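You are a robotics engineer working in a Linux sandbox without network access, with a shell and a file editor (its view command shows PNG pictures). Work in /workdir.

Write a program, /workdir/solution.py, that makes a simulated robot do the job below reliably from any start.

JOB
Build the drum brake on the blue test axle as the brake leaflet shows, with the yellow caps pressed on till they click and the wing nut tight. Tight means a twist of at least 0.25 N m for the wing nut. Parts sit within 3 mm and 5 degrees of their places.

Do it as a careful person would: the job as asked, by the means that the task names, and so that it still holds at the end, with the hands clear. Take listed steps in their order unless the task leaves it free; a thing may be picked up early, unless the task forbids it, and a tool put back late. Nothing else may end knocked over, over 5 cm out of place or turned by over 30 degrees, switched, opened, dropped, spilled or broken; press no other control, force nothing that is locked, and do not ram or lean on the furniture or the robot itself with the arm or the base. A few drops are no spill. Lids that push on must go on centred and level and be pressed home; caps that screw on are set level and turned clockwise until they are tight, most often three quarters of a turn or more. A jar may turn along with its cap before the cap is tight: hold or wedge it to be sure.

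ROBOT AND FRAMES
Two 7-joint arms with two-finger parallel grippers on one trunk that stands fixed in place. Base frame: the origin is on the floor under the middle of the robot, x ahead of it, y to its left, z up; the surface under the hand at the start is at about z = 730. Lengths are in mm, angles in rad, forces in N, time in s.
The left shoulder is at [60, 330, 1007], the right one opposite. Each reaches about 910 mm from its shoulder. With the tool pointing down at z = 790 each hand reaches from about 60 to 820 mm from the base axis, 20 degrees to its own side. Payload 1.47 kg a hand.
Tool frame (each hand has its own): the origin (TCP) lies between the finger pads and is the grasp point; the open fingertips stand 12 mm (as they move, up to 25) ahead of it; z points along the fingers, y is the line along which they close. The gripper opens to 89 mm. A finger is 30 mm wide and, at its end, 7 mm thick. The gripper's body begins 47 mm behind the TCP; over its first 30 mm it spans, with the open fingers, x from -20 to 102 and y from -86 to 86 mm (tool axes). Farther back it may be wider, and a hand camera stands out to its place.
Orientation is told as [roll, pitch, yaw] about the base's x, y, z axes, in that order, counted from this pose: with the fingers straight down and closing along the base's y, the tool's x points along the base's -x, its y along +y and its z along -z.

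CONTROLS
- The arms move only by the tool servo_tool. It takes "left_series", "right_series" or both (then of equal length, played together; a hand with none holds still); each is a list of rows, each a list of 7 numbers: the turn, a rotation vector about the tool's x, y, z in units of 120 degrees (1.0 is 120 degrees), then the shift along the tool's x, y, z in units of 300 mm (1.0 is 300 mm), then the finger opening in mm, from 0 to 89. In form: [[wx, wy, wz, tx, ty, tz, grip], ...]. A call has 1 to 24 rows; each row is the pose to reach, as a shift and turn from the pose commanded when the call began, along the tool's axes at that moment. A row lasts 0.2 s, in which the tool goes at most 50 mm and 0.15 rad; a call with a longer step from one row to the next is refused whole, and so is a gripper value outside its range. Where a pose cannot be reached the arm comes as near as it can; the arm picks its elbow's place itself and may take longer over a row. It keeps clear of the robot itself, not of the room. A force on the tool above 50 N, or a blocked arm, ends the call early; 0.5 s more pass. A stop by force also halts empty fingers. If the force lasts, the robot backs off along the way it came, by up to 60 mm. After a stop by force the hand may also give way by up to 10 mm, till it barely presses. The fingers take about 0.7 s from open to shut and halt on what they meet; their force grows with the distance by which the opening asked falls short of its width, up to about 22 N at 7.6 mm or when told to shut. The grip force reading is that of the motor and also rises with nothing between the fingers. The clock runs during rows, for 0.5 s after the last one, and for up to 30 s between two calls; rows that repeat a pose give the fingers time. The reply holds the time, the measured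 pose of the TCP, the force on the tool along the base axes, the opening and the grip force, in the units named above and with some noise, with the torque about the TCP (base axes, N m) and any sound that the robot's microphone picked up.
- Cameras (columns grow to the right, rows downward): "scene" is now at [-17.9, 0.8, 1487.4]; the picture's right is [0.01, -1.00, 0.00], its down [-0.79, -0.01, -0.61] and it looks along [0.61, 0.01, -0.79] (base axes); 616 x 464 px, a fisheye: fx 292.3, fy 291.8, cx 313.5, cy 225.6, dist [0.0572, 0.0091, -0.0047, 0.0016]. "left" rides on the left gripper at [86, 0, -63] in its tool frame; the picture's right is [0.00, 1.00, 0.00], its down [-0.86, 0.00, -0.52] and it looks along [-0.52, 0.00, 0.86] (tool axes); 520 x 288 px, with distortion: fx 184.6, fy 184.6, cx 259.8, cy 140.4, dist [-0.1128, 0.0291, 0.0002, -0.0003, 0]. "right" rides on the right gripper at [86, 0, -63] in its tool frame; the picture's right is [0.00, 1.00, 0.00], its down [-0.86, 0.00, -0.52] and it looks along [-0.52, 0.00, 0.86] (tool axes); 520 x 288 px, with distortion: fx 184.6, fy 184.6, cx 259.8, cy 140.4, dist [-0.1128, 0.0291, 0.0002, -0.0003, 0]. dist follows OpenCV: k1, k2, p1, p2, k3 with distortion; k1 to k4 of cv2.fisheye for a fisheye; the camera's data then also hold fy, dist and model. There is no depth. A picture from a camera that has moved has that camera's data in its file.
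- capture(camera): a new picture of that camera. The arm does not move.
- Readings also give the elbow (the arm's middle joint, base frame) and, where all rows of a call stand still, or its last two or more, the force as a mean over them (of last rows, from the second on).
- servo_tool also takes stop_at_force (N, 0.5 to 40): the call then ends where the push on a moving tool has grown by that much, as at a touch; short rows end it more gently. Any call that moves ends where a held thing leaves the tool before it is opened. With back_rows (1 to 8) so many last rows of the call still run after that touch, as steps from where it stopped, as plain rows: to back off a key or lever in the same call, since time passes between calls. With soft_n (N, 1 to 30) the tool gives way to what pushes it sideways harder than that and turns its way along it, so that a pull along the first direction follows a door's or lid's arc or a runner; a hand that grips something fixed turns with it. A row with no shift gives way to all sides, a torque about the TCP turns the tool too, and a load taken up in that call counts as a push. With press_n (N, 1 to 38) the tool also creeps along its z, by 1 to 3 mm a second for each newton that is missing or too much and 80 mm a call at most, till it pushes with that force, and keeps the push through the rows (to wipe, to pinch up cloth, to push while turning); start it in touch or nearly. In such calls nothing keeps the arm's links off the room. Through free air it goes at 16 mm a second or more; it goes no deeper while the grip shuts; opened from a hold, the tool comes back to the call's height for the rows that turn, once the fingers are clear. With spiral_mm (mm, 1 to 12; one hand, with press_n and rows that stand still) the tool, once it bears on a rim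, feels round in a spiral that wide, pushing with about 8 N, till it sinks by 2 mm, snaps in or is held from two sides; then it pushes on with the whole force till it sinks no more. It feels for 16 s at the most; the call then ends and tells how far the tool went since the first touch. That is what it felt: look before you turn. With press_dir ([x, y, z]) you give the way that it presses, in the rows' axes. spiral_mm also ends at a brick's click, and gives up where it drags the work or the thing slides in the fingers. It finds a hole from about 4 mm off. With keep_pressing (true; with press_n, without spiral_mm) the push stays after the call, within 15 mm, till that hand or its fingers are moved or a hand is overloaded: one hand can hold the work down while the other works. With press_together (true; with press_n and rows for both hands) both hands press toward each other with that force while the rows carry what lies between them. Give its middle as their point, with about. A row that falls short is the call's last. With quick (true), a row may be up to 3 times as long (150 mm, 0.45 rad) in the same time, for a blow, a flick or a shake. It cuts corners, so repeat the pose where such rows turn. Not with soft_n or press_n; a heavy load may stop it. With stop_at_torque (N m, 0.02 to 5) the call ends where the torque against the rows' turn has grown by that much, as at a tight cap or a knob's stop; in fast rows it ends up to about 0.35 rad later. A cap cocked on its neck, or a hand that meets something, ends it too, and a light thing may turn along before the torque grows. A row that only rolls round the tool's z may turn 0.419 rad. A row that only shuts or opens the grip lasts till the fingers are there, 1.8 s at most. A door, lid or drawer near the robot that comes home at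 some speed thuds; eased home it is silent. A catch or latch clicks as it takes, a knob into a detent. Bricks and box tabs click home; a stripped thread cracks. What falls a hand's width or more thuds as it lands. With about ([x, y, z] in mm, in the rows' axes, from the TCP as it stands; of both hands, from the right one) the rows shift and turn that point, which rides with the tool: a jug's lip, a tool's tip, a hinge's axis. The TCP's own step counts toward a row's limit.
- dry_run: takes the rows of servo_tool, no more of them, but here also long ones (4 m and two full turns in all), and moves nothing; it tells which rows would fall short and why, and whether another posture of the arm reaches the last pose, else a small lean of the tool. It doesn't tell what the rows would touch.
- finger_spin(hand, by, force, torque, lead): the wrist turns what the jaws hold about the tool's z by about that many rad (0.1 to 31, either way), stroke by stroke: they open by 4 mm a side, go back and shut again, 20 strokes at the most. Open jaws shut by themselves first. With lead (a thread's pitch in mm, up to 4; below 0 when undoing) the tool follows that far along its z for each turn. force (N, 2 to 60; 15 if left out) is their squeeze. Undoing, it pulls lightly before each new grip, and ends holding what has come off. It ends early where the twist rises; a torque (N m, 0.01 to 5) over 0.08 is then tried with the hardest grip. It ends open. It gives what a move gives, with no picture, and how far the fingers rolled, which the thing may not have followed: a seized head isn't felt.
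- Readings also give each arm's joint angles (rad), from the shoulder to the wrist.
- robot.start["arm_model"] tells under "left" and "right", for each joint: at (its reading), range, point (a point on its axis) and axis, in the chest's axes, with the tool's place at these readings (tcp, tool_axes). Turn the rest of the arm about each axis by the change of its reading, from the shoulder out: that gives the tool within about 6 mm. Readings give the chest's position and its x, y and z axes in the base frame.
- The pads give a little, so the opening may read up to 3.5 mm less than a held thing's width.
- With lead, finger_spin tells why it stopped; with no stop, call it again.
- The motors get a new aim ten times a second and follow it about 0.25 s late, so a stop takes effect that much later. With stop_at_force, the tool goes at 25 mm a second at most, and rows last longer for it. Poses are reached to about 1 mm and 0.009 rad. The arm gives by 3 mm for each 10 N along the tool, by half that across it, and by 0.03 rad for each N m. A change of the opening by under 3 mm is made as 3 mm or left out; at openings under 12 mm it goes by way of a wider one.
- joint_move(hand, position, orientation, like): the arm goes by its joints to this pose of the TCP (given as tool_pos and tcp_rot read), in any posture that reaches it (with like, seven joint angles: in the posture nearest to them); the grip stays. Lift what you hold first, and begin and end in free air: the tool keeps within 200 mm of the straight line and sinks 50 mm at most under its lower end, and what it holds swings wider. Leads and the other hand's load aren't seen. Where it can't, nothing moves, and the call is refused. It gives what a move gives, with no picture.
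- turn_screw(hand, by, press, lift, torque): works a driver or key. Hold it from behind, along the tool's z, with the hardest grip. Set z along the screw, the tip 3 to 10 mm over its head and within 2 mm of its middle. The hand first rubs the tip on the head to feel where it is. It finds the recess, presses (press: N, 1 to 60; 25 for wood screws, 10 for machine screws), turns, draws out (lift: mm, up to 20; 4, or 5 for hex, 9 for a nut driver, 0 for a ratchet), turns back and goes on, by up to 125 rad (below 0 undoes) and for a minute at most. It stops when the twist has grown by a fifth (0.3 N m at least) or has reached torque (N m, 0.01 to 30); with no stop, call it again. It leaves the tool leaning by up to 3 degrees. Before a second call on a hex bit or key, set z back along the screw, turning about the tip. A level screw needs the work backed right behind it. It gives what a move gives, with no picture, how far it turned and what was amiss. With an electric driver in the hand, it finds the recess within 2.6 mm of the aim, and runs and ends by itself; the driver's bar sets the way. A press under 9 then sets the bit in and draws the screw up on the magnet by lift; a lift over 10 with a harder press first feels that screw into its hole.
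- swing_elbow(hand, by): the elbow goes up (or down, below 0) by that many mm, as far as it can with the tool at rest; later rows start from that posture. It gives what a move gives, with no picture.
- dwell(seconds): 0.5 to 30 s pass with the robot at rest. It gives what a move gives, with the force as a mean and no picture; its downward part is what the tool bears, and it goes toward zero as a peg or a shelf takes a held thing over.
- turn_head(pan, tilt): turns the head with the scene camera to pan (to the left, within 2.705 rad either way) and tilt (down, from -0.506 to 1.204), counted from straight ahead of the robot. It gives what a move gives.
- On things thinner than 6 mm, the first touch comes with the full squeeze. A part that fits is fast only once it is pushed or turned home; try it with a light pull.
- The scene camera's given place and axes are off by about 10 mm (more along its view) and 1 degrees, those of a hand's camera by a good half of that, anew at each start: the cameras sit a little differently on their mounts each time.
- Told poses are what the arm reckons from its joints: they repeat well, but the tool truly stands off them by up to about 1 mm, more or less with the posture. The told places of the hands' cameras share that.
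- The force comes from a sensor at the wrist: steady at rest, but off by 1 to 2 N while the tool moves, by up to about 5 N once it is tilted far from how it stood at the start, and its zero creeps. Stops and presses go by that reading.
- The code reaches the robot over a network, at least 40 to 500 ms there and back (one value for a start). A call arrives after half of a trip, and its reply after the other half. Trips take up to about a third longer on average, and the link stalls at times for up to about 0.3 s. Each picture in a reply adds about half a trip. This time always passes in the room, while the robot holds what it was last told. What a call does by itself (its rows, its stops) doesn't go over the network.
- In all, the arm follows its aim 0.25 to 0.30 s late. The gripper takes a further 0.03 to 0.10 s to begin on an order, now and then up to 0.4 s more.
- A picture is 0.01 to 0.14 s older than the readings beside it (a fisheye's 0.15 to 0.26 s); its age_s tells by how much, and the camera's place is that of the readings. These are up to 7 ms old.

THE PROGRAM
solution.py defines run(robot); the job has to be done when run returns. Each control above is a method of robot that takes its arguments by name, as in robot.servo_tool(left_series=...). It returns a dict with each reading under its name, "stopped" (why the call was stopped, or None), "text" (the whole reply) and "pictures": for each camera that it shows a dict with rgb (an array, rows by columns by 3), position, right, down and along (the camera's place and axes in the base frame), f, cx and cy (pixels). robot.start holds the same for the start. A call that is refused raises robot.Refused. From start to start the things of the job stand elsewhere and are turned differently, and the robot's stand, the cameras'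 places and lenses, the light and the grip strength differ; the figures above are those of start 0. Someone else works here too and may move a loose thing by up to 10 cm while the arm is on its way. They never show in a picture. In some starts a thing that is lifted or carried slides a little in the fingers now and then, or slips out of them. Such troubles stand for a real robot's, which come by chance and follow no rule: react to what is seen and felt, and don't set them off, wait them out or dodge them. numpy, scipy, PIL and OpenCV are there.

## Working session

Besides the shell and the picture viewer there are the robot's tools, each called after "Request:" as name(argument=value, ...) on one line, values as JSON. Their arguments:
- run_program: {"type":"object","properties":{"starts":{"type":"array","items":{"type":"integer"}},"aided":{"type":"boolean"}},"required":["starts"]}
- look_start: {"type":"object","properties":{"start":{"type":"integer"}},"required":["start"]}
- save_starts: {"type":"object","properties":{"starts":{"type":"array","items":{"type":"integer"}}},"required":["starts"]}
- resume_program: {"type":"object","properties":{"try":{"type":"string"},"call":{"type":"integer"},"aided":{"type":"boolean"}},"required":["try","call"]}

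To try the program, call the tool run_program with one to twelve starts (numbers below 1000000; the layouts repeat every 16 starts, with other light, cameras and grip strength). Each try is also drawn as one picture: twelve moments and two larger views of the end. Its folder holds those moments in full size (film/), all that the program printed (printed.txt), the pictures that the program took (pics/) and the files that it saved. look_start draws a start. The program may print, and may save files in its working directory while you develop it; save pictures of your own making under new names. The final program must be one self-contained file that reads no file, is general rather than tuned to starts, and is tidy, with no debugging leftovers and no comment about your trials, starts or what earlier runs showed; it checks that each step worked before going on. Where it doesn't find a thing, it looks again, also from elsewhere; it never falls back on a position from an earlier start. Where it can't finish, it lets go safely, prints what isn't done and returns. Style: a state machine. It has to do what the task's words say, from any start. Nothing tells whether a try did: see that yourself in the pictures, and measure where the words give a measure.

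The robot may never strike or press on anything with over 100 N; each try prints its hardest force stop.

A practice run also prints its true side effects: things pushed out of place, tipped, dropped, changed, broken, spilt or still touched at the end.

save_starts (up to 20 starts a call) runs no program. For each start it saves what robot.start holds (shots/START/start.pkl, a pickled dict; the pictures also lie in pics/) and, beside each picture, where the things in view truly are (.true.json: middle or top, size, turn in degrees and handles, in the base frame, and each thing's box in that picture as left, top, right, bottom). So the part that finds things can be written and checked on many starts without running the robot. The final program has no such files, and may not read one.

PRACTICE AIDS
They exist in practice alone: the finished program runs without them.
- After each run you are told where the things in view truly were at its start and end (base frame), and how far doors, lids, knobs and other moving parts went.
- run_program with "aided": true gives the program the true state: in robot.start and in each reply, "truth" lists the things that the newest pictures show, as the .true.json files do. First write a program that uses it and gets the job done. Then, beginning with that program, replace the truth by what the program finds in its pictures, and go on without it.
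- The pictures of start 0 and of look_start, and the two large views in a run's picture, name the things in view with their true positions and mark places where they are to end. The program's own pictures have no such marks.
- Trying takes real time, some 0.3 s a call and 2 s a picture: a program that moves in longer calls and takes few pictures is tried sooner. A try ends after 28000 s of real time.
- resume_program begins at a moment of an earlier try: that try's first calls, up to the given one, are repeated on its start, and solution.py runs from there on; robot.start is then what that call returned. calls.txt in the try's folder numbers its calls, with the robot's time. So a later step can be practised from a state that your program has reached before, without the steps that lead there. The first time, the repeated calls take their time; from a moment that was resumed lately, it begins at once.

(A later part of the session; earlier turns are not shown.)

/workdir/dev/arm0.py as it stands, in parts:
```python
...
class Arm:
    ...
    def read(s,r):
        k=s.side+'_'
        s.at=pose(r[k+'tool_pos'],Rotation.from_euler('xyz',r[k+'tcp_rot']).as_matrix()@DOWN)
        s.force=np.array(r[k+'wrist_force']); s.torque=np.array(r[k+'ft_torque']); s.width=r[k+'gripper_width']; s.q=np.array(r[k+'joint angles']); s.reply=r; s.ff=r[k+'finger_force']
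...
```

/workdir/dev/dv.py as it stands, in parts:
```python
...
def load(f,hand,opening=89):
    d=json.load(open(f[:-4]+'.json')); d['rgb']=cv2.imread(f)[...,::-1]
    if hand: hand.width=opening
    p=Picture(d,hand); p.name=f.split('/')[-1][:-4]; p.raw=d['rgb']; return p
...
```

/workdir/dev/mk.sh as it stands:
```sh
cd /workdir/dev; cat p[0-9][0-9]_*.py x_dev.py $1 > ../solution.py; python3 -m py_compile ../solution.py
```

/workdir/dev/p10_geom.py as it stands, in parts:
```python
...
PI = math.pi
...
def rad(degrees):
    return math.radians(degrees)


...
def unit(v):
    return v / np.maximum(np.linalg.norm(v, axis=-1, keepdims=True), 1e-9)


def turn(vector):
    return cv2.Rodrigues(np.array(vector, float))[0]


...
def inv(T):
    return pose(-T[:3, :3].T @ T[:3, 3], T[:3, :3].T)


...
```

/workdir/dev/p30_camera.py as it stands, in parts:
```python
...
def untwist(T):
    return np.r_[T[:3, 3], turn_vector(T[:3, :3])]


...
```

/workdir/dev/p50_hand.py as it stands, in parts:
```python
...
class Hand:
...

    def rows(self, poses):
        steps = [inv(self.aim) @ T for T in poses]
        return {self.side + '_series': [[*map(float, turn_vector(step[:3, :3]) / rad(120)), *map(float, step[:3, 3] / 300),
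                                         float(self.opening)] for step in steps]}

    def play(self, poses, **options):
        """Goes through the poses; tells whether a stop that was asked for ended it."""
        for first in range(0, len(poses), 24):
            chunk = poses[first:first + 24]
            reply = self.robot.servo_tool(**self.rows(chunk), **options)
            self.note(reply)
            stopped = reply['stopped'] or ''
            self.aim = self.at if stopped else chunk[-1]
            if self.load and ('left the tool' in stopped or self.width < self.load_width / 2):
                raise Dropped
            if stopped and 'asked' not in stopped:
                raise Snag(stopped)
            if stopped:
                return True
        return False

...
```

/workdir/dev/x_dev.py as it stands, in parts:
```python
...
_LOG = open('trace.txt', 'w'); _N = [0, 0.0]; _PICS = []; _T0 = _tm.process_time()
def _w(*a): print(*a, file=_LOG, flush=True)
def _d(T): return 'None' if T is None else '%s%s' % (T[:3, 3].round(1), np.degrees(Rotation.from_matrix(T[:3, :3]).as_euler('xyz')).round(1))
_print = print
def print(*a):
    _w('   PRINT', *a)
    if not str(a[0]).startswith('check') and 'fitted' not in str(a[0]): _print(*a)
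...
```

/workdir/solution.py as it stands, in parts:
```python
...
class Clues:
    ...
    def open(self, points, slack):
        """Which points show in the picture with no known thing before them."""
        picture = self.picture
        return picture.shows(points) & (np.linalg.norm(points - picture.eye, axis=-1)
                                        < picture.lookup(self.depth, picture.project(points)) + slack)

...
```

```bash
cd /workdir/dev; cat p70_job.py
```

```text
# ---------------------------------------------------------------------------
# The job, as a state machine: each state is a method that returns the next.
# ---------------------------------------------------------------------------

class Part:
    def __init__(self, name):
        self.kind, self.shape = KINDS[name], SHAPES[name]
        self.name, self.T, self.fitted = name, None, False

    @property
    def middle(self):
        return apply(self.T, self.shape.middle)


def swung(T, side, angle):
    """A shoe's pose after it has swung outward round its anchor pin."""
    return T @ pose(anchor(side)) @ pose(R=rz(side * angle)) @ pose(-anchor(side))


SHOES = {'leading shoe': 1, 'trailing shoe': -1}
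PROBES = [np.zeros(3)] + [rz(2 * PI * k / n + r) @ [r, 0, 0] for r, n in ((0.7, 5), (1.4, 9), (2.1, 12)) for k in range(n)]


class Job:
    def __init__(self, robot):
        self.robot = robot
        self.hands = [Hand(robot, 'left'), Hand(robot, 'right')]
        self.hand = None
        self.parts = [Part(step.name) for step in STEPS]
        self.steps = list(STEPS)
        self.axle = self.board = self.ground = None
        self.part = self.plan = self.seat = self.last_seen = None
        self.tries = Counter()

    def run(self):
        state = self.find_base
        while state:
            try:
                state = state()
            except Dropped:
                state = self.lose
            except (Snag, self.robot.Refused) as snag:
                print(f'{state.__name__}: {snag}')
                state = self.recover if state not in (self.give_up, self.finish) else None

    def again(self, what, most):
        """Counts a try at something in this step; tells whether it is still allowed."""
        self.tries[what] += 1
        return self.tries[what] <= most

    # What is known of the room.

    @property
    def step(self):
        return self.steps[0]

    def fitted(self, name):
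        return next(part for part in self.parts if part.fitted and part.name == name)

    def loose(self):
        return [part for part in self.parts if not part.fitted and part.T is not None]

    def things(self, *without):
        known = [(SHAPES['base'], self.axle), (SHAPES['board'], self.board)]
        known += [(part.shape, part.T) for part in self.parts if part not in without]
        return [(shape, T) for shape, T in known if T is not None]

    def obstacles(self, *without):
        points = [apply(T, points) for shape, T in self.things(*without) for points in (shape.skin[0], shape.creases[0])]
        return np.vstack(points + [self.ground.clutter if self.ground else np.zeros((0, 3))])

    def move_axle(self, T):
        for part in self.parts:
            if part.fitted:
                part.T = T @ inv(self.axle) @ part.T
        self.axle = T

    def seat_of(self, step):
        if step.carrier == 'axle':
            return self.axle @ pose(step.seat)
        if step.carrier == 'plate':
            return self.fitted('plate').T @ pose(np.subtract(step.seat, STEPS[0].seat))
        ends = [apply(self.fitted(name).T, (34 * side, step.seat[1], 15)) for name, side in SHOES.items()]
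        return pose(np.mean(ends, 0), rz(heading(ends[0] - ends[1])))

    def free_spots(self, part):
        """A few places on the table with room for a part and the fingers, each with a cost."""
        ground, taken = self.ground, np.zeros(self.ground.clear.shape, bool)
        cells = np.rint((self.obstacles(part)[:, :2] - ground.low) / ground.CELL).astype(int)
        taken[tuple(np.clip(cells, 0, np.array(taken.shape) - 1).T)] = True
        room = np.minimum(ndimage.distance_transform_edt(~taken) * ground.CELL, ground.clear - 25) - part.shape.radius
        to_axle = np.linalg.norm(ground.xy - self.axle[:2, 3], axis=2)
        reach = np.min([np.linalg.norm(ground.xy - hand.shoulder[:2], axis=2) for hand in self.hands], 0)
        costs = (0.003 * (to_axle + np.linalg.norm(ground.xy - part.middle[:2], axis=2)) + 0.05 * np.maximum(0, 38 - room)
                 + 0.02 * np.maximum(0, reach - 620) + 0.02 * np.maximum(0, 290 - ground.xy[..., 0]))
        costs[(room < 8) | (to_axle < 100 + part.shape.radius)] = np.inf
        spots = []
        while len(spots) < 5 and np.isfinite(costs.min()):
            xy = ground.xy.reshape(-1, 2)[costs.argmin()]
            spots.append((costs.min(), np.r_[xy, TABLE]))
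            costs[np.linalg.norm(ground.xy - xy, axis=2) < 90] = np.inf
        return spots

    # Looking.

    def park(self, hand):
        if np.linalg.norm(hand.at[:3, 3] - hand.home[:3, 3]) > 20 and not hand.reach(hand.home, self.obstacles()):
            hand.move(hand.clear_of(shifted(hand.aim, UP * max(0, 960 - hand.aim[2, 3])), self.obstacles(), 20))
            hand.relax()

    def use(self, hand):
        for other in self.hands:
            if other is not hand:
                self.park(other)
        self.hand = hand
        return hand

    def hand_near(self, point):
        return self.use(min(self.hands, key=lambda hand: max(480, np.linalg.norm(point[:2] - hand.shoulder[:2]))
                            - 40 * (hand is self.hand)))

    def look_round(self, target, distance, count=3, slant=0.42):
        """Pictures of a point from several sides."""
        hand, obstacles, pictures = self.hand_near(target), self.obstacles(), []
        hand.opening = WIDE
        first = yaw_of(hand.aim[:3, :3]) + 0.5 * self.tries['look']
        sides = sorted((first + 2 * PI * k / count for k in range(count)),
                       key=lambda side: (side - heading(target - hand.shoulder)) % (2 * PI))
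        for side in sides if hand.present_turn() < PI else sides[::-1]:
            stances = [(abs(off) + 1.5 * abs(lean - slant) + 0.5 * abs(STEEP + way * lean), side + off + PI * (way > 0), STEEP + way * lean)
                       for off in np.radians(np.arange(-90, 91, 15)) for lean in np.arange(0.1, 0.95, 0.16) for way in (-1, 1)]
            pictures.append(hand.view(target, distance, obstacles, stances) or hand.view(target, distance + 50, obstacles, stances))
        return list(filter(None, pictures))

    def look_down(self, hand, targets):
        stances = [(abs(lean) * 5 + 0.7 * abs(math.sin(yaw)), yaw, STEEP + lean)
                   for yaw in np.radians(np.arange(0, 360, 15)) for lean in (-0.42, -0.21, 0, 0.21, 0.42, 0.63)]
        self.use(hand).opening = WIDE
        return list(filter(None, (hand.view(target, 250, self.obstacles(), stances) for target in targets)))

    def look_over_table(self, hand):
        shift = (0, 45, -45)[self.tries['survey'] % 3]
        grid = [(x, y) for x, row in ((-160, (70, 210, 340)), (0, (340, 210, 70)), (170, (70, 210, 340))) for y in row]
        grid.append((270, 330))
        return self.look_down(hand, [np.r_[self.axle[:2, 3] + [x - abs(shift) / 2, hand.sign * (y + shift) - 15], TABLE + 10]
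                                     for x, y in grid])

    def recognise(self, pictures, low, high):
        """Finds the missing parts in a stretch of the table, after checking those believed to be there."""
        for part in self.loose():
            views = best_views(pictures, part.middle, 4)
            if len(views) > 1 and (low < part.middle[:2]).all() and (part.middle[:2] < high).all():
                others = self.things(part)
                T = fit(part.shape, part.T, views, [2, 2, 1, 0.01, 0.01, 0.05], others)
                if edge_match(part.shape, T, views, others)[0] < 0.4:
                    part.T = None
        for smallest in (60, 0, 0):
            missing = [part for part in self.parts if part.T is None and part.shape.radius > smallest]
            if not missing:
                continue
            finder, finds, before = Finder(pictures, self.things(), self.ground), [], len(missing)
            for cloud, family in finder.clouds(low, high):
                finds += finder.explain(cloud, [kind for kind in KINDS.values() if kind.tone in family
                                                and any(part.kind is kind for part in missing)])[:1]
            for find in sorted(finds, key=lambda find: -find.score):
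                part = next((part for part in missing if part.kind is find.kind), None)
                if part and find.convincing:
                    part.T = find.T
                    missing.remove(part)
            if len(missing) == before and not smallest:
                break

    # The states.

    def find_base(self):
        if not self.again('base', 4):
            return self.give_up
        for hand in self.hands:
            self.park(hand)
        if self.tries['base'] > 1:
            self.robot.turn_head(pan=(0, 0.35, -0.35)[self.tries['base'] % 3], tilt=0.9)
        patches = blue_patches(Picture(self.robot.capture(camera='scene')['pictures']['scene']))
        if not patches:
            return self.find_base
        self.axle = patches[0][0]
        return self.survey

    def survey(self):
        """Calibrates both cameras on the base, then maps the table and finds the parts."""
        pictures = []
        for hand in self.hands:
            self.use(hand)
            target, views = self.axle[:3, 3] + 35 * UP, []
            for wrist, pitch, distance in ((40, -15, 200), (90, 5, 170), (135, 30, 190), (180, 10, 165),
                                           (250, -10, 190), (310, 15, 170))[::hand.sign]:
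                stances = [(abs(tip) / 10 + abs(off) / 15, heading(target - hand.shoulder) + rad(wrist + off), rad(pitch + tip))
                           for tip in range(-40, 41, 10) for off in range(-30, 31, 15)]
                views += filter(None, [hand.view(target, distance, self.obstacles(), stances)])
            axle = calibrate(hand, views, self.axle[:3, 3]) if views else None
            if axle is None:
                return self.find_base
            self.axle = axle
            views += self.look_over_table(hand)
            self.axle = fit(SHAPES['base'], axle, best_views(views, axle[:3, 3], 12), LEVEL * [3, 3, 1, 1, 1, 0.03],
                            reaches=(3, 2, 2, 1.5, 1.2, 1.2), calibrate=hand)
            pictures += views
        self.ground = Ground(pictures, self.axle)
        self.board = find_board(self.ground, pictures, self.things())
        self.recognise(pictures, self.axle[:2, 3] - [310, 500], self.axle[:2, 3] + [370, 450])
        self.tries.clear()
        return self.choose

    def in_the_way(self, part):
        """Whether a loose part lies where the plate is to go."""
        points = apply(inv(self.axle) @ part.T, part.shape.skin[0])[:, :2]
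        return (self.step.name == 'plate' != part.name
                and min(np.linalg.norm(points, axis=1).min() - 66, np.linalg.norm(points - TORQUE_PIN[:2], axis=1).min() - 10) < 14)

    def choose(self):
        if not self.steps:
            return self.finish
        if not self.again('choose', 30):
            return self.give_up
        due = [part for part in self.loose() if part.name == self.step.name]
        due = [part for part in self.loose() if self.in_the_way(part)] or due
        if not due:
            return self.search
        self.part = min(due, key=lambda part: np.linalg.norm(part.middle - self.axle[:3, 3]))
        return self.inspect

    def search(self):
        """Looks for missing parts where one was last seen, then over the whole table."""
        self.tries['look'] += 1
        if self.last_seen is not None:
            near, self.last_seen = np.r_[self.last_seen[:2], TABLE + 20], None
            self.recognise(self.look_round(near, 235, 4, 0.3), near[:2] - 135, near[:2] + 135)
            return self.choose
        if not self.again('survey', 3):
            return self.give_up
        pictures = self.look_round(self.axle[:3, 3] + 40 * UP, 180, 4)
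        for hand in sorted(self.hands, key=lambda hand: hand is not self.hand):
            pictures += self.look_over_table(hand)
        self.recognise(pictures, self.axle[:2, 3] - [310, 500], self.axle[:2, 3] + [370, 450])
        return self.choose

    def inspect(self):
        """Makes sure from close by how the part lies."""
        part = self.part
        views = self.look_round(part.middle, 125 + part.shape.radius)
        find = Finder(views, self.things(part), self.ground).near(part.kind, part.T) if views else None
        if not find or not find.convincing:
            self.last_seen, part.T = part.middle, None
            return self.search
        part.T = find.T
        return self.decide

    def decide(self):
        part, hands = self.part, [(hand, 0.25 * (hand is not self.hand)) for hand in self.hands]
        if not self.again('decide', 40):
            return self.give_up
        planner = Planner(part, hands, self.obstacles(part))
        self.plan = None if self.in_the_way(part) else planner.to_seat(self.step, self.seat_of(self.step))
        if self.plan:
            return self.measure_seat
        self.plan = planner.to_table(self.free_spots(part))
        if self.plan:
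            return self.pick
        self.tries['look'] += 1
        for hand in self.hands:
            hand.refused.clear()
        return self.inspect if self.again('no grasp', 3) else self.give_up

    def measure_seat(self):
        hand, plan, step = self.use(self.plan.hand), self.plan, self.step
        hand.opening = WIDE
        seat = self.seat_of(step)
        work = shifted(seat @ plan.twin @ plan.grasp.tool, plan.fall * UP)
        target = apply(self.axle, np.array(step.seat) * [0.5, 0.6, 0] + [0, 0, 55])
        views = hand.sight(work, target, 165, self.obstacles())
        self.move_axle(fit(SHAPES['base'], self.axle, views, [1.5, 1.5, 0.7, 1e-4, 1e-4, 0.004], self.things()[1:]))
        if step.carrier != 'axle':
            plate = self.fitted('plate')
            plate.T = fit(plate.shape, plate.T, views, [0.15, 0.15, 0.02, 1e-4, 1e-4, 0.003], self.things(plate), (1.5, 1.2))
        if step.carrier == 'shoes':
            for name in SHOES:
                self.measure_shoe(self.fitted(name), views)
        self.seat = self.seat_of(step)
        return self.pick

    def measure_shoe(self, shoe, views):
        """Finds how far a fitted shoe stands swung out."""
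        side, others = SHOES[shoe.name], self.things(shoe)
        home = self.fitted('plate').T @ pose(5 * UP)
        T = max((swung(home, side, angle) for angle in np.radians(np.arange(-1.5, 7, 0.75))),
                key=lambda T: edge_match(shoe.shape, T, views, others)[0])
        shoe.T = fit(shoe.shape, T, views, [0.1, 0.1, 0.02, 1e-4, 1e-4, 0.01], others, (1.5, 1.2, 1.2), T @ pose(anchor(side)))

    def pick(self):
        hand, part, plan = self.use(self.plan.hand), self.part, self.plan
        hand.opening = WIDE
        views = hand.sight(part.T @ plan.grasp.tool, part.middle, 125 + 0.6 * part.shape.radius, self.obstacles())
        others, give = self.things(part), 1e-4 if abs(part.T[2, 2]) > 0.9999 else 0.03
        T = fit(part.shape, part.T, views, [2, 2, 0.8, give, give, 0.04], others, (4, 3, 2, 1.5, 1.2, 1.2))
        if edge_match(part.shape, T, views, others)[0] < 0.4 or part.kind.apart(T, part.T) > 5:
            return self.choose
        part.T, tool = T, T @ plan.grasp.tool
        hand.opening = plan.opening
        hand.go(hand.clear_of(tool, self.obstacles(), 15), self.obstacles())
        hand.settle(hand.aim)
        if hand.lower(tool[2, 3] + 6, 4.5, 6):
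            raise Snag('the fingers met something')
        hand.settle(shifted(tool, 6 * UP))
        if hand.lower(tool[2, 3], 1.5, 5) and hand.at[2, 3] > tool[2, 3] + 1.2:
            raise Snag('the fingers met something')
        grasp = inv(hand.at) @ T
        hand.set_fingers(0)
        if not -3.8 < hand.width - plan.grasp.width < 2.5:
            raise Snag(f'the fingers stopped at {hand.width} mm')
        if part.name in ('cam', 'link', *SHOES):
            grasp = pose(apply(grasp, plan.grasp.centre), plan.grasp.tool[:3, :3].T) @ pose(-plan.grasp.centre)
        hand.load, hand.load_width = part, hand.width
        hand.grasp = shifted(grasp, [0, -apply(grasp, plan.grasp.centre)[1], 0])
        part.T = None
        return self.insert if plan.goal is None else self.set_down

    def carry(self, T):
        """Brings the held part to above a pose; gives the tool's pose for it."""
        hand, obstacles = self.hand, self.obstacles()
        tool = T @ inv(hand.grasp)
        hand.go(hand.clear_of(tool, obstacles, 9), obstacles)
        return tool

    def let_go(self, opening):
        hand, part = self.hand, self.hand.load
        part.T, hand.load = hand.at @ hand.grasp, None
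        hand.set_fingers(opening)
        hand.move_by(4 * UP, 4.0)
        hand.move(hand.clear_of(hand.aim, self.obstacles(), 15), 20.0)

    def set_down(self):
        hand, plan = self.hand, self.plan
        tool = self.carry(plan.goal)
        if hand.lower(tool[2, 3] + plan.fall - 2.5, 1.0, 3.5):
            hand.move_by(0.6 * UP)
        self.let_go(plan.release)
        return self.inspect if self.part.name == self.step.name else self.choose

    def insert(self):
        hand, step, plan, side = self.hand, self.step, self.plan, SHOES.get(self.part.name)
        tool = self.seat @ plan.twin @ inv(hand.grasp)
        entry = self.carry(swung(self.seat, side, 0.025) if side else self.seat @ plan.twin)
        if step.catches:
            self.thread(entry, step.catches[0])
        else:
            hand.move(shifted(tool, (plan.fall + 4) * UP), 10.0)
            hand.settle(shifted(tool, (plan.fall + 0.3) * UP))
        for catch in step.catches[1:]:
            self.slide(tool[2, 3] + catch + 2.5, 4.0)
            self.slide(tool[2, 3] + catch - 4, 1.0)
        if side:
            hand.move(hand.aim @ inv(entry) @ tool, 1.0, rest=1)
        if step.name == 'nut':
            return self.fasten
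        if step.name == 'cap':
            self.press(tool[2, 3])
        elif step.catches:
            self.slide(tool[2, 3] + plan.fall + 2.5, 4.0)
            if hand.lower(tool[2, 3] + (plan.fall if plan.fall > 0.5 else -1.5), 1.0, 5):
                hand.move_by(0.7 * UP)
        self.let_go(plan.release)
        self.part.T = self.seat @ plan.twin
        return self.check

    def thread(self, tool, catch):
        """Gets the held part onto its pin, feeling round for it if it lands on top."""
        hand, top = self.hand, tool[2, 3] + catch
        if hand.lower(top + 4, 4.5, 6):
            raise Snag('the part met something')
        for offset in PROBES:
            hand.settle(shifted(tool, offset + (catch + 2) * UP))
            if not hand.lower(top - 4.5, 0.8, 3.5) or hand.at[2, 3] < top - 2:
                return
            hand.move_by(3 * UP)
        raise Snag('the part does not go on')

    def slide(self, z, step):
        """Lowers the part along its pin, giving way to what pushes it sideways."""
        hand = self.hand
        for _ in range(4):
            if not hand.lower(z, step, 7) or hand.at[2, 3] < z + 0.7:
                return
            hand.move_by(2 * UP + np.clip(0.12 * hand.push * [1, 1, 0], -0.6, 0.6))
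        raise Snag('the part sticks')

    def press(self, z):
        hand = self.hand
        for force in (17, 26):
            hand.heard = ''
            hand.lower(z - 0.33 * force, 0.8, force)
            if 'snap' in hand.heard or 'click' in hand.heard:
                break
        hand.move_by(UP * np.clip(0.3 * hand.push[2], 0, 8), 2.0, rest=1)

    def fasten(self):
        """Runs the wing nut down in half turns, then tightens it."""
        hand, start = self.hand, self.seat @ self.plan.twin @ inv(self.hand.grasp)
        centre = hand.at[:3, 3].copy()
        self.part.T, hand.load = self.seat, None
        for stroke in range(20):
            sunk = min(0.9 * stroke, 10.5)
            grip = pose([*centre[:2], start[2, 3] - sunk], start[:3, :3])
            if stroke:
                hand.set_fingers(60)
                hand.play([grip @ pose(R=rz(PI - PI * k / 9)) for k in range(1, 10)])
                hand.settle(grip)
                hand.set_fingers(0)
            if hand.play([hand.aim @ pose([0, 0, 0.9 * k / 12], rz(PI * k / 12)) for k in range(1, 13)], stop_at_torque=0.13):
                break
        else:
            raise Snag('the nut does not get tight')
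        for _ in range(14):
            if hand.wrench[2] > 0.45:
                break
            hand.play([hand.aim @ pose(R=rz(rad(2.5 * k))) for k in (1, 2, 2)])
        print(f'wing nut tightened to {hand.wrench[2]:.2f} N m')
        self.part.T = hand.at @ hand.grasp
        hand.set_fingers(60)
        hand.move(hand.clear_of(hand.aim, self.obstacles(), 20), 20.0)
        return self.check

    def check(self):
        """Looks whether the part sits where it should."""
        part = self.part
        views = self.look_round(part.middle, 135 + 0.6 * part.shape.radius, slant=0.32)
        self.move_axle(fit(SHAPES['base'], self.axle, views, [1.5, 1.5, 0.3, 1e-4, 1e-4, 0.004], self.things()[1:]))
        seat = self.seat_of(self.step) @ self.plan.twin
        find = Finder(views, self.things(part), self.ground).near(part.kind, seat)
        print(f'check {part.name}: score {find.score:.0f} match {find.match:.2f} off {part.kind.apart(find.T, seat):.1f}',
              untwist(inv(seat) @ find.T).round(2))
        part.T, part.fitted = self.seat_of(self.step), True
        if part.name == 'plate':
            part.T = fit(part.shape, part.T, views, [0.3, 0.3, 0.02, 1e-4, 1e-4, 0.01], self.things(part), (2, 1.5, 1.2))
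        if part.name in SHOES:
            self.measure_shoe(part, views)
        print(f'{part.name} fitted', untwist(inv(self.seat_of(self.step)) @ part.T).round(3))
        self.steps.pop(0)
        self.tries.clear()
        for hand in self.hands:
            hand.refused.clear()
        return self.choose

    def lose(self):
        hand = self.hand
        print(f'the {hand.load.name} slipped out')
        self.last_seen, hand.load = hand.at[:3, 3], None
        hand.move_by(UP * max(10, TABLE + 150 - hand.aim[2, 3]), 20.0)
        return self.search

    def recover(self):
        """Backs off after a snag, and puts down what the hand holds."""
        hand = self.hand
        if not self.again('snag', 12) or self.ground is None:
            return self.give_up
        if hand.load:
            return self.give_up
        hand.set_fingers(min(WIDE, max(hand.opening, hand.width + 8)))
        hand.move(hand.clear_of(shifted(hand.aim, 10 * UP), self.obstacles(), 15), 15.0)
        return self.choose

    def give_up(self):
        print('not done:', ', '.join(step.name for step in self.steps))
        return self.finish

    def finish(self):
        for hand in self.hands:
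            self.park(hand)


def run(robot):
    Job(robot).run()
```

```bash
cd /workdir/dev; sed -i 's/^def _w(\*a): print(\*a, file=_LOG, flush=True)/_print = print\ndef _w(*a): _print(*a, file=_LOG, flush=True)/' x_dev.py; python3 - <<'E'
s=open('/workdir/dev/x_dev.py').read()
s=s.replace("_print = print\ndef print(*a):","def print(*a):")
open('/workdir/dev/x_dev.py','w').write(s)
E
head -14 x_dev.py; sh mk.sh; wc -l ../solution.py; cat dv.py
```

```text
# ---- development hooks (not part of the final program)
import pickle as _pk, time as _tm, traceback as _tb
np.set_printoptions(precision=2, suppress=True, linewidth=200)
_LOG = open('trace.txt', 'w'); _N = [0, 0.0]; _PICS = []; _T0 = _tm.process_time()
_print = print
def _w(*a): _print(*a, file=_LOG, flush=True)
def _d(T): return 'None' if T is None else '%s%s' % (T[:3, 3].round(1), np.degrees(Rotation.from_matrix(T[:3, :3]).as_euler('xyz')).round(1))
def print(*a):
    _w('   PRINT', *a)
    if not str(a[0]).startswith('check') and 'fitted' not in str(a[0]): _print(*a)
class _Rob:
    def __init__(s, r): s.r = r; s.Refused = r.Refused; s.start = r.start
2042 ../solution.py
# development helpers on top of the real modules
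import json,glob,sys,os,time
sys.path.insert(0,'/workdir/dev')
_src=''.join(open(f).read() for f in sorted(glob.glob('/workdir/dev/p[0-9][0-9]_*.py')))
exec(compile(_src,'sol','exec'))
np.set_printoptions(precision=2,suppress=True,linewidth=200)
class FakeHand:
    def __init__(s,side='right',mount=None): s.side=side; s.mount=np.eye(4) if mount is None else np.array(mount); s.width=89
def load(f,hand,opening=89):
    d=json.load(open(f[:-4]+'.json')); d['rgb']=cv2.imread(f)[...,::-1]
    if hand: hand.width=opening
    p=Picture(d,hand); p.name=f.split('/')[-1][:-4]; p.raw=d['rgb']; return p
def pics(run,hand,*ns,opening=89): return [load(glob.glob(f'/workdir/runs/{run}*/pics/{n:03d}_*.png')[0],hand,opening) for n in ns]
def show(p,things=(),sc=3,size=None,others=(),mask=False,crop=True):
    uvs=[p.project(apply(T,p.outline(s,T,others)[0])) for s,T in things]; al=np.vstack(uvs) if uvs else np.zeros((0,2))
    lo,hi=np.array([0,0]),p.size
    if crop and len(al): lo=np.clip(al.min(0)-12,0,p.size-20).astype(int); hi=np.clip(al.max(0)+12,lo+10,p.size).astype(int)
    if size: sc=min(size[0]/(hi[0]-lo[0]),size[1]/(hi[1]-lo[1]))
    im=(255*(p.raw[...,::-1]/255)**0.8).astype(np.uint8)
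    if mask: im[~p.unmasked]=im[~p.unmasked]//2+np.array([90,0,90],np.uint8)
    im=cv2.resize(im[lo[1]:hi[1],lo[0]:hi[0]],None,fx=sc,fy=sc,interpolation=cv2.INTER_CUBIC)
    for uv,c in zip(uvs,[(0,255,0),(255,255,0),(255,0,255),(0,128,255)]*9):
        for u in (uv-lo+0.5)*sc-0.5: cv2.circle(im,(int(u[0]*16),int(u[1]*16)),int(min(13,6*sc)),c,-1,cv2.LINE_AA,4)
    cv2.putText(im,p.name,(4,14),0,0.45,(255,255,255),1); return im
def sheet(ims,cols,out='/workdir/pics/m.png'):
    H=max(i.shape[0] for i in ims); W=max(i.shape[1] for i in ims)
    g=np.zeros(((len(ims)+cols-1)//cols*H,cols*W,3),np.uint8)
    for k,i in enumerate(ims): g[k//cols*H:k//cols*H+i.shape[0],k%cols*W:k%cols*W+i.shape[1]]=i
    cv2.imwrite(out,g)
def desc(T): return '%s rpy %s'%(T[:3,3],np.degrees(Rotation.from_matrix(T[:3,:3]).as_euler('xyz')))
import pickle
def loadlog(run):
    log=pickle.load(open(glob.glob(f'/workdir/runs/{run}*/log.pkl')[0],'rb'))
    H={'left':FakeHand('left'),'right':FakeHand('right'),None:None}; out=[]
    for k,(tag,side,w,d) in enumerate(log):
        h=H[side]
        if h: h.width=w
        p=Picture(d,h); p.name=f'{k}{side[0] if side else "s"}'; p.raw=d['rgb']; p.tag=tag; p.side=side; out.append(p)
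    return H,out
NAMES={'backing plate':'plate','brake cam':'cam','leading shoe':'leading shoe','trailing shoe':'trailing shoe','return spring':'spring','link plate':'link','axle sleeve':'sleeve','brake drum':'drum','axle washer':'washer','pin cap':'cap','wing nut':'nut','brake parts board':'board'}
def truth(k):
    out={}
    for f in glob.glob(f'/workdir/shots/{k%16}/pics/*.true.json'):
        d=json.load(open(f))
        for t in (d if isinstance(d,list) else d.get('things',d)):
            if t['name'] in NAMES: out[(t['name'],tuple(t['centre']))]=t
    res=[]
    for t in out.values():
        kind=NAMES[t['name']]; R=rz(rad(t['yaw'])); res.append((kind,pose(np.array(t['centre'])-R@SHAPES[kind].middle,R),t))
    return res
def calibrated(run):
    H,P=loadlog(run); f='/workdir/dev/cache_%s.pkl'%run
    if os.path.exists(f): c=pickle.load(open(f,'rb'))
    else:
        near=blue_patches(P[0])[0][0][:3,3]; c={}
        for s in ('left','right'):
            A=calibrate(H[s],[p for p in P if p.side==s and p.tag=='calib'],near); c[s]=(A,H[s].mount,H[s].wood)
        pickle.dump(c,open(f,'wb'))
    for s in c: H[s].axle,H[s].mount,H[s].wood=c[s]
    return H,P[1:]
```

Request:
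run_program(starts=[96])

```text
start 96: the program ran to its end; ended at 238 s after 172 calls; force stops 0; side effects: brake plate is still touched; picture: runs/022_start96/film.png
truly, at the start (base frame, mm): backing plate middle [354.0, 282.0, 749.0], turned 97.0 degrees; brake cam middle [375.0, 116.0, 752.0], turned 75.0 degrees; leading shoe middle [314.0, -53.0, 741.0], turned -180.0 degrees; trailing shoe middle [334.0, -175.0, 741.0], turned -5.0 degrees; return spring middle [528.0, 171.0, 735.0], turned 45.0 degrees; return spring middle [452.0, -276.0, 745.0], turned -153.0 degrees; link plate middle [523.0, -154.0, 749.0], turned -91.0 degrees; axle sleeve middle [590.0, 21.0, 744.0], turned 95.0 degrees; brake drum middle [564.0, 301.0, 756.0], turned -96.0 degrees; axle washer middle [524.0, -91.0, 749.0], turned -91.0 degrees; pin cap middle [674.0, -294.0, 736.0], turned -129.0 degrees; pin cap middle [376.0, -319.0, 736.0], turned 67.0 degrees; wing nut middle [596.0, -311.0, 744.0], turned 92.0 degrees; brake leaflet middle [769.0, -9.0, 863.0], turned -86.0 degrees; brake parts board middle [523.0, -179.0, 747.0], turned -91.0 degrees
truly, at the end (base frame, mm): backing plate middle [293.0, 423.0, 1004.0], turned -133.0 degrees; brake cam middle [375.0, 116.0, 752.0], turned 75.0 degrees; leading shoe middle [314.0, -53.0, 741.0], turned -180.0 degrees; trailing shoe middle [334.0, -175.0, 741.0], turned -5.0 degrees; return spring middle [528.0, 171.0, 735.0], turned 45.0 degrees; return spring middle [452.0, -276.0, 745.0], turned -153.0 degrees; axle sleeve middle [590.0, 21.0, 744.0], turned 95.0 degrees; brake drum middle [564.0, 301.0, 756.0], turned -96.0 degrees; axle washer middle [524.0, -91.0, 749.0], turned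 -91.0 degrees; pin cap middle [674.0, -294.0, 736.0], turned -129.0 degrees; pin cap middle [376.0, -319.0, 736.0], turned 67.0 degrees; wing nut middle [596.0, -311.0, 744.0], turned 92.0 degrees; red tape gun middle [443.0, 492.0, 759.0], turned 5.0 degrees; brown carton back bottom flap middle [331.0, 720.0, 741.0], turned to 0.0 degrees (shut 90.0, open 0.0); brown carton back wall middle [420.0, 720.0, 741.0], turned to 178.0 degrees (shut 90.0, open 0.0); brake parts board middle [523.0, -179.0, 747.0], turned -91.0 degrees
truly, parts that move: brown carton right bottom flap turns from 90 (shut) to 0 (open) degrees: -0 at the start, -0 to -0 on the way, -0 at the end; brown carton right wall turns from 90 (shut) to 0 (open) degrees: 2 at the start, 2 to 2 on the way, 2 at the end; brown carton back bottom flap turns from 90 (shut) to 0 (open) degrees: 0 at the start, 0 to 0 on the way, 0 at the end; brown carton back wall turns from 90 (shut) to 0 (open) degrees: 178 at the start, 178 to 178 on the way, 178 at the end; brown carton right top flap turns from 90 (shut) to 0 (open) degrees: -0 at the start, -0 to -0 on the way, -0 at the end; brown carton back top flap turns from 90 (shut) to 0 (open) degrees: 0 at the start, 0 to 0 on the way, 0 at the end
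measure_seat: out of reach
insert: out of reach
not done: plate, cam, leading shoe, trailing shoe, spring, spring, link, cap, cap, sleeve, drum, washer, nut
left 13 cpu 83
```

```bash
cd /workdir/runs/022_start96; ls; cat trace.txt | cut -c1-330
```

```text
calls.txt
film
film.png
pics
printed.txt
solution.py
states.pkl
trace.txt
FIND_BASE #0 t0 cpu0 
SURVEY #5 t7 cpu0 
     pic 8 left
     pic 11 left
     pic 14 left
     pic 17 left
     pic 20 left
     pic 23 left
     pic 26 left
     pic 29 left
     pic 32 left
     pic 35 left
     pic 38 left
     pic 41 left
     pic 44 left
     pic 47 left
     pic 50 left
     pic 53 left
     pic 58 right
     pic 61 right
     pic 64 right
     pic 67 right
     pic 70 right
     pic 73 right
     pic 76 right
     pic 79 right
     pic 82 right
     pic 85 right
     pic 88 right
     pic 91 right
     pic 94 right
     pic 97 right
     pic 100 right
     pic 103 right
     cloud 9677 [356. 272. 749.] plate 43154 0.76 [354.3 271.3 727.5][-0.  -0.  96.8]
     cloud 4669 [561. 296. 752.] drum 18568 0.78 [563.3 301.3 729.8][ 0.   0.  48.5]
     cloud 760 [561. 325. 757.] plate 4419 0.42; plate 3434 0.41 [562.5 302.5 740.3][-4.4 -2.1 15.9]
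     cloud 2039 [ 332. -176.  747.] trailing shoe 13725 0.87; leading shoe 10601 0.74 [ 363.  -178.7  730.4][-0.   0.  -5.2]
     cloud 1934 [318. -51. 749.] leading shoe 11971 0.80; trailing shoe 9398 0.65 [344.  -51.7 730.6][  -0.    -0.  -179.7]
     cloud 479 [ 598. -308.  750.] nut 2269 0.71; nut 1559 0.52; cam 1464 0.51 [ 594.7 -311.   729.2][ 0.  -0.  92.5]
     cloud 306 [ 449. -277.  746.] spring 2505 0.74; spring 2319 0.72 [ 451.8 -276.5  745. ][ 0.   0.  26.1]
     cloud 300 [524. -89. 752.] washer 1473 0.72 [523.5 -89.9 749.3][-0.   0.   0.1]
     cloud 254 [527. 170. 738.] spring 2192 0.74; spring 2187 0.75 [528.3 169.4 735.6][ 0.   0.  45.3]
     cloud 237 [374. 117. 750.] cam 1828 0.73; cam 861 0.46; nut 670 0.38 [375.7 115.2 732.8][ 0.   0.  74.4]
     cloud 204 [592.  21. 752.] sleeve 1365 0.77; cam 1057 0.52; cam 1012 0.53 [588.2  21.4 732.2][ 0.   0.  15.2]
     cloud 178 [ 674. -294.  744.] cap 989 0.75; cap 873 0.61; washer -51 0.29 [ 673.6 -294.1  729.9][0. 0. 0.]
     cloud 153 [ 378. -317.  743.] cap 928 0.73; cap 838 0.60 [ 376.2 -318.8  730. ][-0.   0.  -0.1]
     cloud 126 [ 523. -155.  751.] link 1105 0.77; cam 597 0.35; sleeve 388 0.43 [ 523.2 -154.8  746.2][ 0.   0.  89.7]
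CHOOSE #103 t121 cpu77 
INSPECT #103 t121 cpu77 plate
     pic 108 left
     pic 111 left
     pic 114 left
     near plate score 43157 match 0.82 moved 2.3 [355.3 271.1 729.3][ 0.  -0.  96.7]
DECIDE #114 t169 cpu78 plate
     plan left cost 0.41 w 27.6 open 41.6 37.6 fall 0.0 tool [ 0.   0.  33.9][  0.   0. 105.] goal None
MEASURE_SEAT #114 t169 cpu79 plate
     dry: left hand would fall short: row 8, 9, 10, 11, 12 (row 8: joint 7 at its end (1 is at the shoulder); short by 7.0 mm and 1.833 rad; another posture of the arm reaches the last pose)
     dry: left hand would fall short: row 8, 9, 10, 11, 12 (row 8: joint 7 at its end (1 is at the shoulder); short by 6.0 mm and 1.815 rad; another posture of the arm reaches the last pose)
     dry: left hand would fall short: row 8, 9, 10, 11, 12 (row 8: joint 7 at its end (1 is at the shoulder); short by 6.0 mm and 1.815 rad; another posture of the arm reaches the last pose)
     dry: left hand would fall short: row 8, 9, 10, 11, 12 (row 8: joint 7 at its end (1 is at the shoulder); short by 5.0 mm and 1.728 rad; another posture of the arm reaches the last pose)
     dry: left hand would fall short: row 8, 9, 10, 11, 12 (row 8: joint 2, 7 at its end (1 is at the shoulder); short by 7.0 mm and 1.763 rad; another posture of the arm reaches the last pose)
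     dry: left hand would fall short: row 8, 9, 10, 11, 12 (row 8: joint 7 at its end (1 is at the shoulder); short by 6.0 mm and 1.815 rad; another posture of the arm reaches the last pose)
     dry: left hand would fall short: row 8, 9, 10, 11, 12 (row 8: joint 7 at its end (1 is at the shoulder); short by 6.0 mm and 1.815 rad; another posture of the arm reaches the last pose)
     dry: left hand would fall short: row 8, 9, 10, 11, 12 (row 8: joint 7 at its end (1 is at the shoulder); short by 6.0 mm and 1.815 rad; another posture of the arm reaches the last pose)
     dry: left hand would fall short: row 8, 9, 10, 11, 12 (row 8: joint 7 at its end (1 is at the shoulder); short by 6.0 mm and 1.815 rad; another posture of the arm reaches the last pose)
   PRINT measure_seat: out of reach
RECOVER #123 t169 cpu80 plate
CHOOSE #125 t176 cpu80 
INSPECT #125 t176 cpu80 plate
     pic 128 left
     pic 131 left
     pic 134 left
     near plate score 43596 match 0.83 moved 0.8 [355.4 271.1 730.1][ 0.  -0.  96.7]
DECIDE #134 t188 cpu81 plate
     plan left cost 0.41 w 27.6 open 41.6 37.6 fall 0.0 tool [ 0.   0.  33.9][   0.    0. -150.] goal None
MEASURE_SEAT #134 t188 cpu82 plate
     pic 137 left
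     pic 140 left
     pic 143 left
     axle [460.1  49.8 730.6][  0.  -0. -90.] seat [ 0. -0. 30.][0. 0. 0.]
PICK #144 t198 cpu82 plate
     pic 148 left
     pic 151 left
     pic 154 left
     held w 26.9 grasp err [ 0.06  0.    0.19  0.    0.   -0.  ]
INSERT #168 t230 cpu83 plate
     dry: left hand would fall short: row 12 (row 12: joint 7 at its end (1 is at the shoulder); short by 9.0 mm and 1.92 rad; another posture of the arm reaches the last pose)
   PRINT insert: out of reach
RECOVER #169 t230 cpu83 plate
GIVE_UP #169 t230 cpu83 plate
   PRINT not done: plate, cam, leading shoe, trailing shoe, spring, spring, link, cap, cap, sleeve, drum, washer, nut
FINISH #169 t230 cpu83 plate
     dry: left hand would fall short: row 10, 11 (row 10: joint 2, 7 at its end (1 is at the shoulder); short by 1.0 mm and 0.733 rad; another posture of the arm reaches the last pose)
```

```bash
cd /workdir; python3 - <<'E'
import pickle,numpy as np
s=pickle.load(open('shots/0/start.pkl','rb'))
m=s['arm_model']
for side in m:
    print(side)
    if isinstance(m[side],dict):
        for k,v in m[side].items():
            if isinstance(v,list) and isinstance(v[0],dict):
                for j in v: print('   ',j)
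            else: print('  ',k,v)
    else: print(m[side])
E
sed -n 105,175p runs/022_start96/calls.txt | cut -c1-200 | head -30; ls runs/022_start96/pics | head -8; cat runs/022_start96/pics/*114_left.json | head -c 900
```

```text
left
   at [0.97581, -0.35308, -0.30788, 2.01743, -0.10437, 1.46102, -2.44329]
   range [[-3.05433, 3.05433], [-2.02458, 2.05949], [-3.05433, 3.05433], [-0.05236, 3.15905], [-3.05433, 3.05433], [-1.65806, 3.10669], [-3.05433, 3.05433]]
   point [[60.0, 330.0, 0.0], [60.0, 330.0, 0.0], [3.2, 413.9, 274.9], [42.7, 384.0, 292.2], [315.3, 166.2, 331.8], [315.3, 166.2, 331.8], [373.6, 117.2, 235.0]]
   axis [[0.0, 0.0, -1.0], [0.8282, 0.5604, 0.0], [0.1938, -0.2864, -0.9383], [0.6299, 0.7696, -0.1048], [-0.7621, 0.6384, 0.108], [0.6421, 0.7666, -0.0012], [-0.0004, 0.002, 1.0]]
   slides [False, False, False, False, False, False, False]
   tcp [373.7, 116.9, 85.2]
   tool_axes [[-1.0, -0.0012, -0.0004], [-0.0012, 1.0, -0.002], [0.0004, -0.002, -1.0]]
right
   at [1.3282, -0.70511, -0.71611, 2.06472, -0.4407, 1.64009, -2.43212]
   range [[-3.05433, 3.05433], [-2.02458, 2.05949], [-3.05433, 3.05433], [-0.05236, 3.15905], [-3.05433, 3.05433], [-1.65806, 3.10669], [-3.05433, 3.05433]]
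   point [[60.0, -330.0, 0.0], [60.0, -330.0, 0.0], [14.4, -514.4, 223.1], [55.1, -493.4, 248.8], [332.0, -298.8, 342.5], [332.0, -298.8, 342.5], [389.6, -249.3, 245.5]]
   axis [[0.0, 0.0, 1.0], [-0.9707, 0.2402, 0.0], [-0.1557, -0.6292, 0.7615], [-0.6122, 0.6665, 0.4255], [0.7564, 0.6504, 0.0695], [-0.652, 0.7582, 0.0001], [0.0001, 0.0002, -1.0]]
   slides [False, False, False, False, False, False, False]
   tcp [389.7, -249.2, 95.7]
   tool_axes [[-1.0, -0.0007, -0.0001], [-0.0007, 1.0, 0.0002], [0.0001, 0.0002, -1.0]]
105 156.0 s servo_tool
106 156.4 s dry_run
107 159.3 s servo_tool
108 159.5 s capture
109 159.9 s dry_run
110 164.4 s servo_tool
111 164.6 s capture
112 164.9 s dry_run
113 169.4 s servo_tool
114 169.6 s capture
115 171.7 s dry_run
116 172.0 s dry_run
117 172.3 s dry_run
118 172.6 s dry_run
119 172.9 s dry_run
120 173.2 s dry_run
121 173.6 s dry_run
122 173.8 s dry_run
123 174.1 s dry_run
124 175.5 s servo_tool
125 176.4 s servo_tool
126 176.6 s dry_run
127 178.4 s servo_tool
128 178.5 s capture
129 178.9 s dry_run
130 183.4 s servo_tool
131 183.6 s capture
132 184.0 s dry_run
133 188.5 s servo_tool
134 188.7 s capture
000_left.json
000_left.png
000_right.json
000_right.png
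000_scene.json
000_scene.png
006_scene.json
006_scene.pngcat: 'runs/022_start96/pics/*114_left.json': No such file or directory
```

```bash
cd /workdir/dev; python3 - <<'E'
s=open('p50_hand.py').read()
old=s[s.index("    def rows(self, poses):"):s.index("    def play(self")]
new='''    def rows(self, poses):
        """The poses as rows for the robot, with turns that run on smoothly past a half turn."""
        rows, last = [], np.zeros(3)
        for T in poses:
            shift, spin = np.split(untwist(inv(self.aim) @ T), 2)
            last = min(spin, spin - 2 * PI * unit(spin), key=lambda option: np.linalg.norm(option - last))
            rows.append([*map(float, last / rad(120)), *map(float, shift / 300), float(self.opening)])
        return {self.side + '_series': rows}

'''
open('p50_hand.py','w').write(s.replace(old,new))
E
sh mk.sh
```

```text
(no output)
```

Request:
run_program(starts=[96])

```text
start 96: the program ran to its end; ended at 249 s after 168 calls; force stops 0; side effects: brake plate is still touched; picture: runs/023_start96/film.png
truly, at the start (base frame, mm): backing plate middle [354.0, 282.0, 749.0], turned 97.0 degrees; brake cam middle [375.0, 116.0, 752.0], turned 75.0 degrees; leading shoe middle [314.0, -53.0, 741.0], turned -180.0 degrees; trailing shoe middle [334.0, -175.0, 741.0], turned -5.0 degrees; return spring middle [528.0, 171.0, 735.0], turned 45.0 degrees; return spring middle [452.0, -276.0, 745.0], turned -153.0 degrees; link plate middle [523.0, -154.0, 749.0], turned -91.0 degrees; axle sleeve middle [590.0, 21.0, 744.0], turned 95.0 degrees; brake drum middle [564.0, 301.0, 756.0], turned -96.0 degrees; axle washer middle [524.0, -91.0, 749.0], turned -91.0 degrees; pin cap middle [674.0, -294.0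, 736.0], turned -129.0 degrees; pin cap middle [376.0, -319.0, 736.0], turned 67.0 degrees; wing nut middle [596.0, -311.0, 744.0], turned 92.0 degrees; brake leaflet middle [769.0, -9.0, 863.0], turned -86.0 degrees; brake parts board middle [523.0, -179.0, 747.0], turned -91.0 degrees
truly, at the end (base frame, mm): backing plate middle [293.0, 424.0, 1003.0], turned -132.0 degrees; brake cam middle [375.0, 116.0, 752.0], turned 75.0 degrees; leading shoe middle [314.0, -53.0, 741.0], turned -180.0 degrees; trailing shoe middle [334.0, -175.0, 741.0], turned -5.0 degrees; return spring middle [528.0, 171.0, 735.0], turned 45.0 degrees; return spring middle [452.0, -276.0, 745.0], turned -153.0 degrees; axle sleeve middle [590.0, 21.0, 744.0], turned 95.0 degrees; brake drum middle [564.0, 301.0, 756.0], turned -96.0 degrees; axle washer middle [524.0, -91.0, 749.0], turned -91.0 degrees; pin cap middle [674.0, -294.0, 736.0], turned -129.0 degrees; pin cap middle [376.0, -319.0, 736.0], turned 67.0 degrees; wing nut middle [596.0, -311.0, 744.0], turned 92.0 degrees; red tape gun middle [443.0, 492.0, 759.0], turned 5.0 degrees; brown carton back bottom flap middle [331.0, 720.0, 741.0], turned to 0.0 degrees (shut 90.0, open 0.0); brown carton back wall middle [420.0, 720.0, 741.0], turned to 178.0 degrees (shut 90.0, open 0.0); brake parts board middle [523.0, -179.0, 747.0], turned -91.0 degrees
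truly, parts that move: brown carton right bottom flap turns from 90 (shut) to 0 (open) degrees: -0 at the start, -0 to -0 on the way, -0 at the end; brown carton right wall turns from 90 (shut) to 0 (open) degrees: 2 at the start, 2 to 2 on the way, 2 at the end; brown carton back bottom flap turns from 90 (shut) to 0 (open) degrees: 0 at the start, 0 to 0 on the way, 0 at the end; brown carton back wall turns from 90 (shut) to 0 (open) degrees: 178 at the start, 178 to 178 on the way, 178 at the end; brown carton right top flap turns from 90 (shut) to 0 (open) degrees: -0 at the start, -0 to -0 on the way, -0 at the end; brown carton back top flap turns from 90 (shut) to 0 (open) degrees: 0 at the start, 0 to 0 on the way, 0 at the end
insert: the part sticks
not done: plate, cam, leading shoe, trailing shoe, spring, spring, link, cap, cap, sleeve, drum, washer, nut
left 13 cpu 104
```

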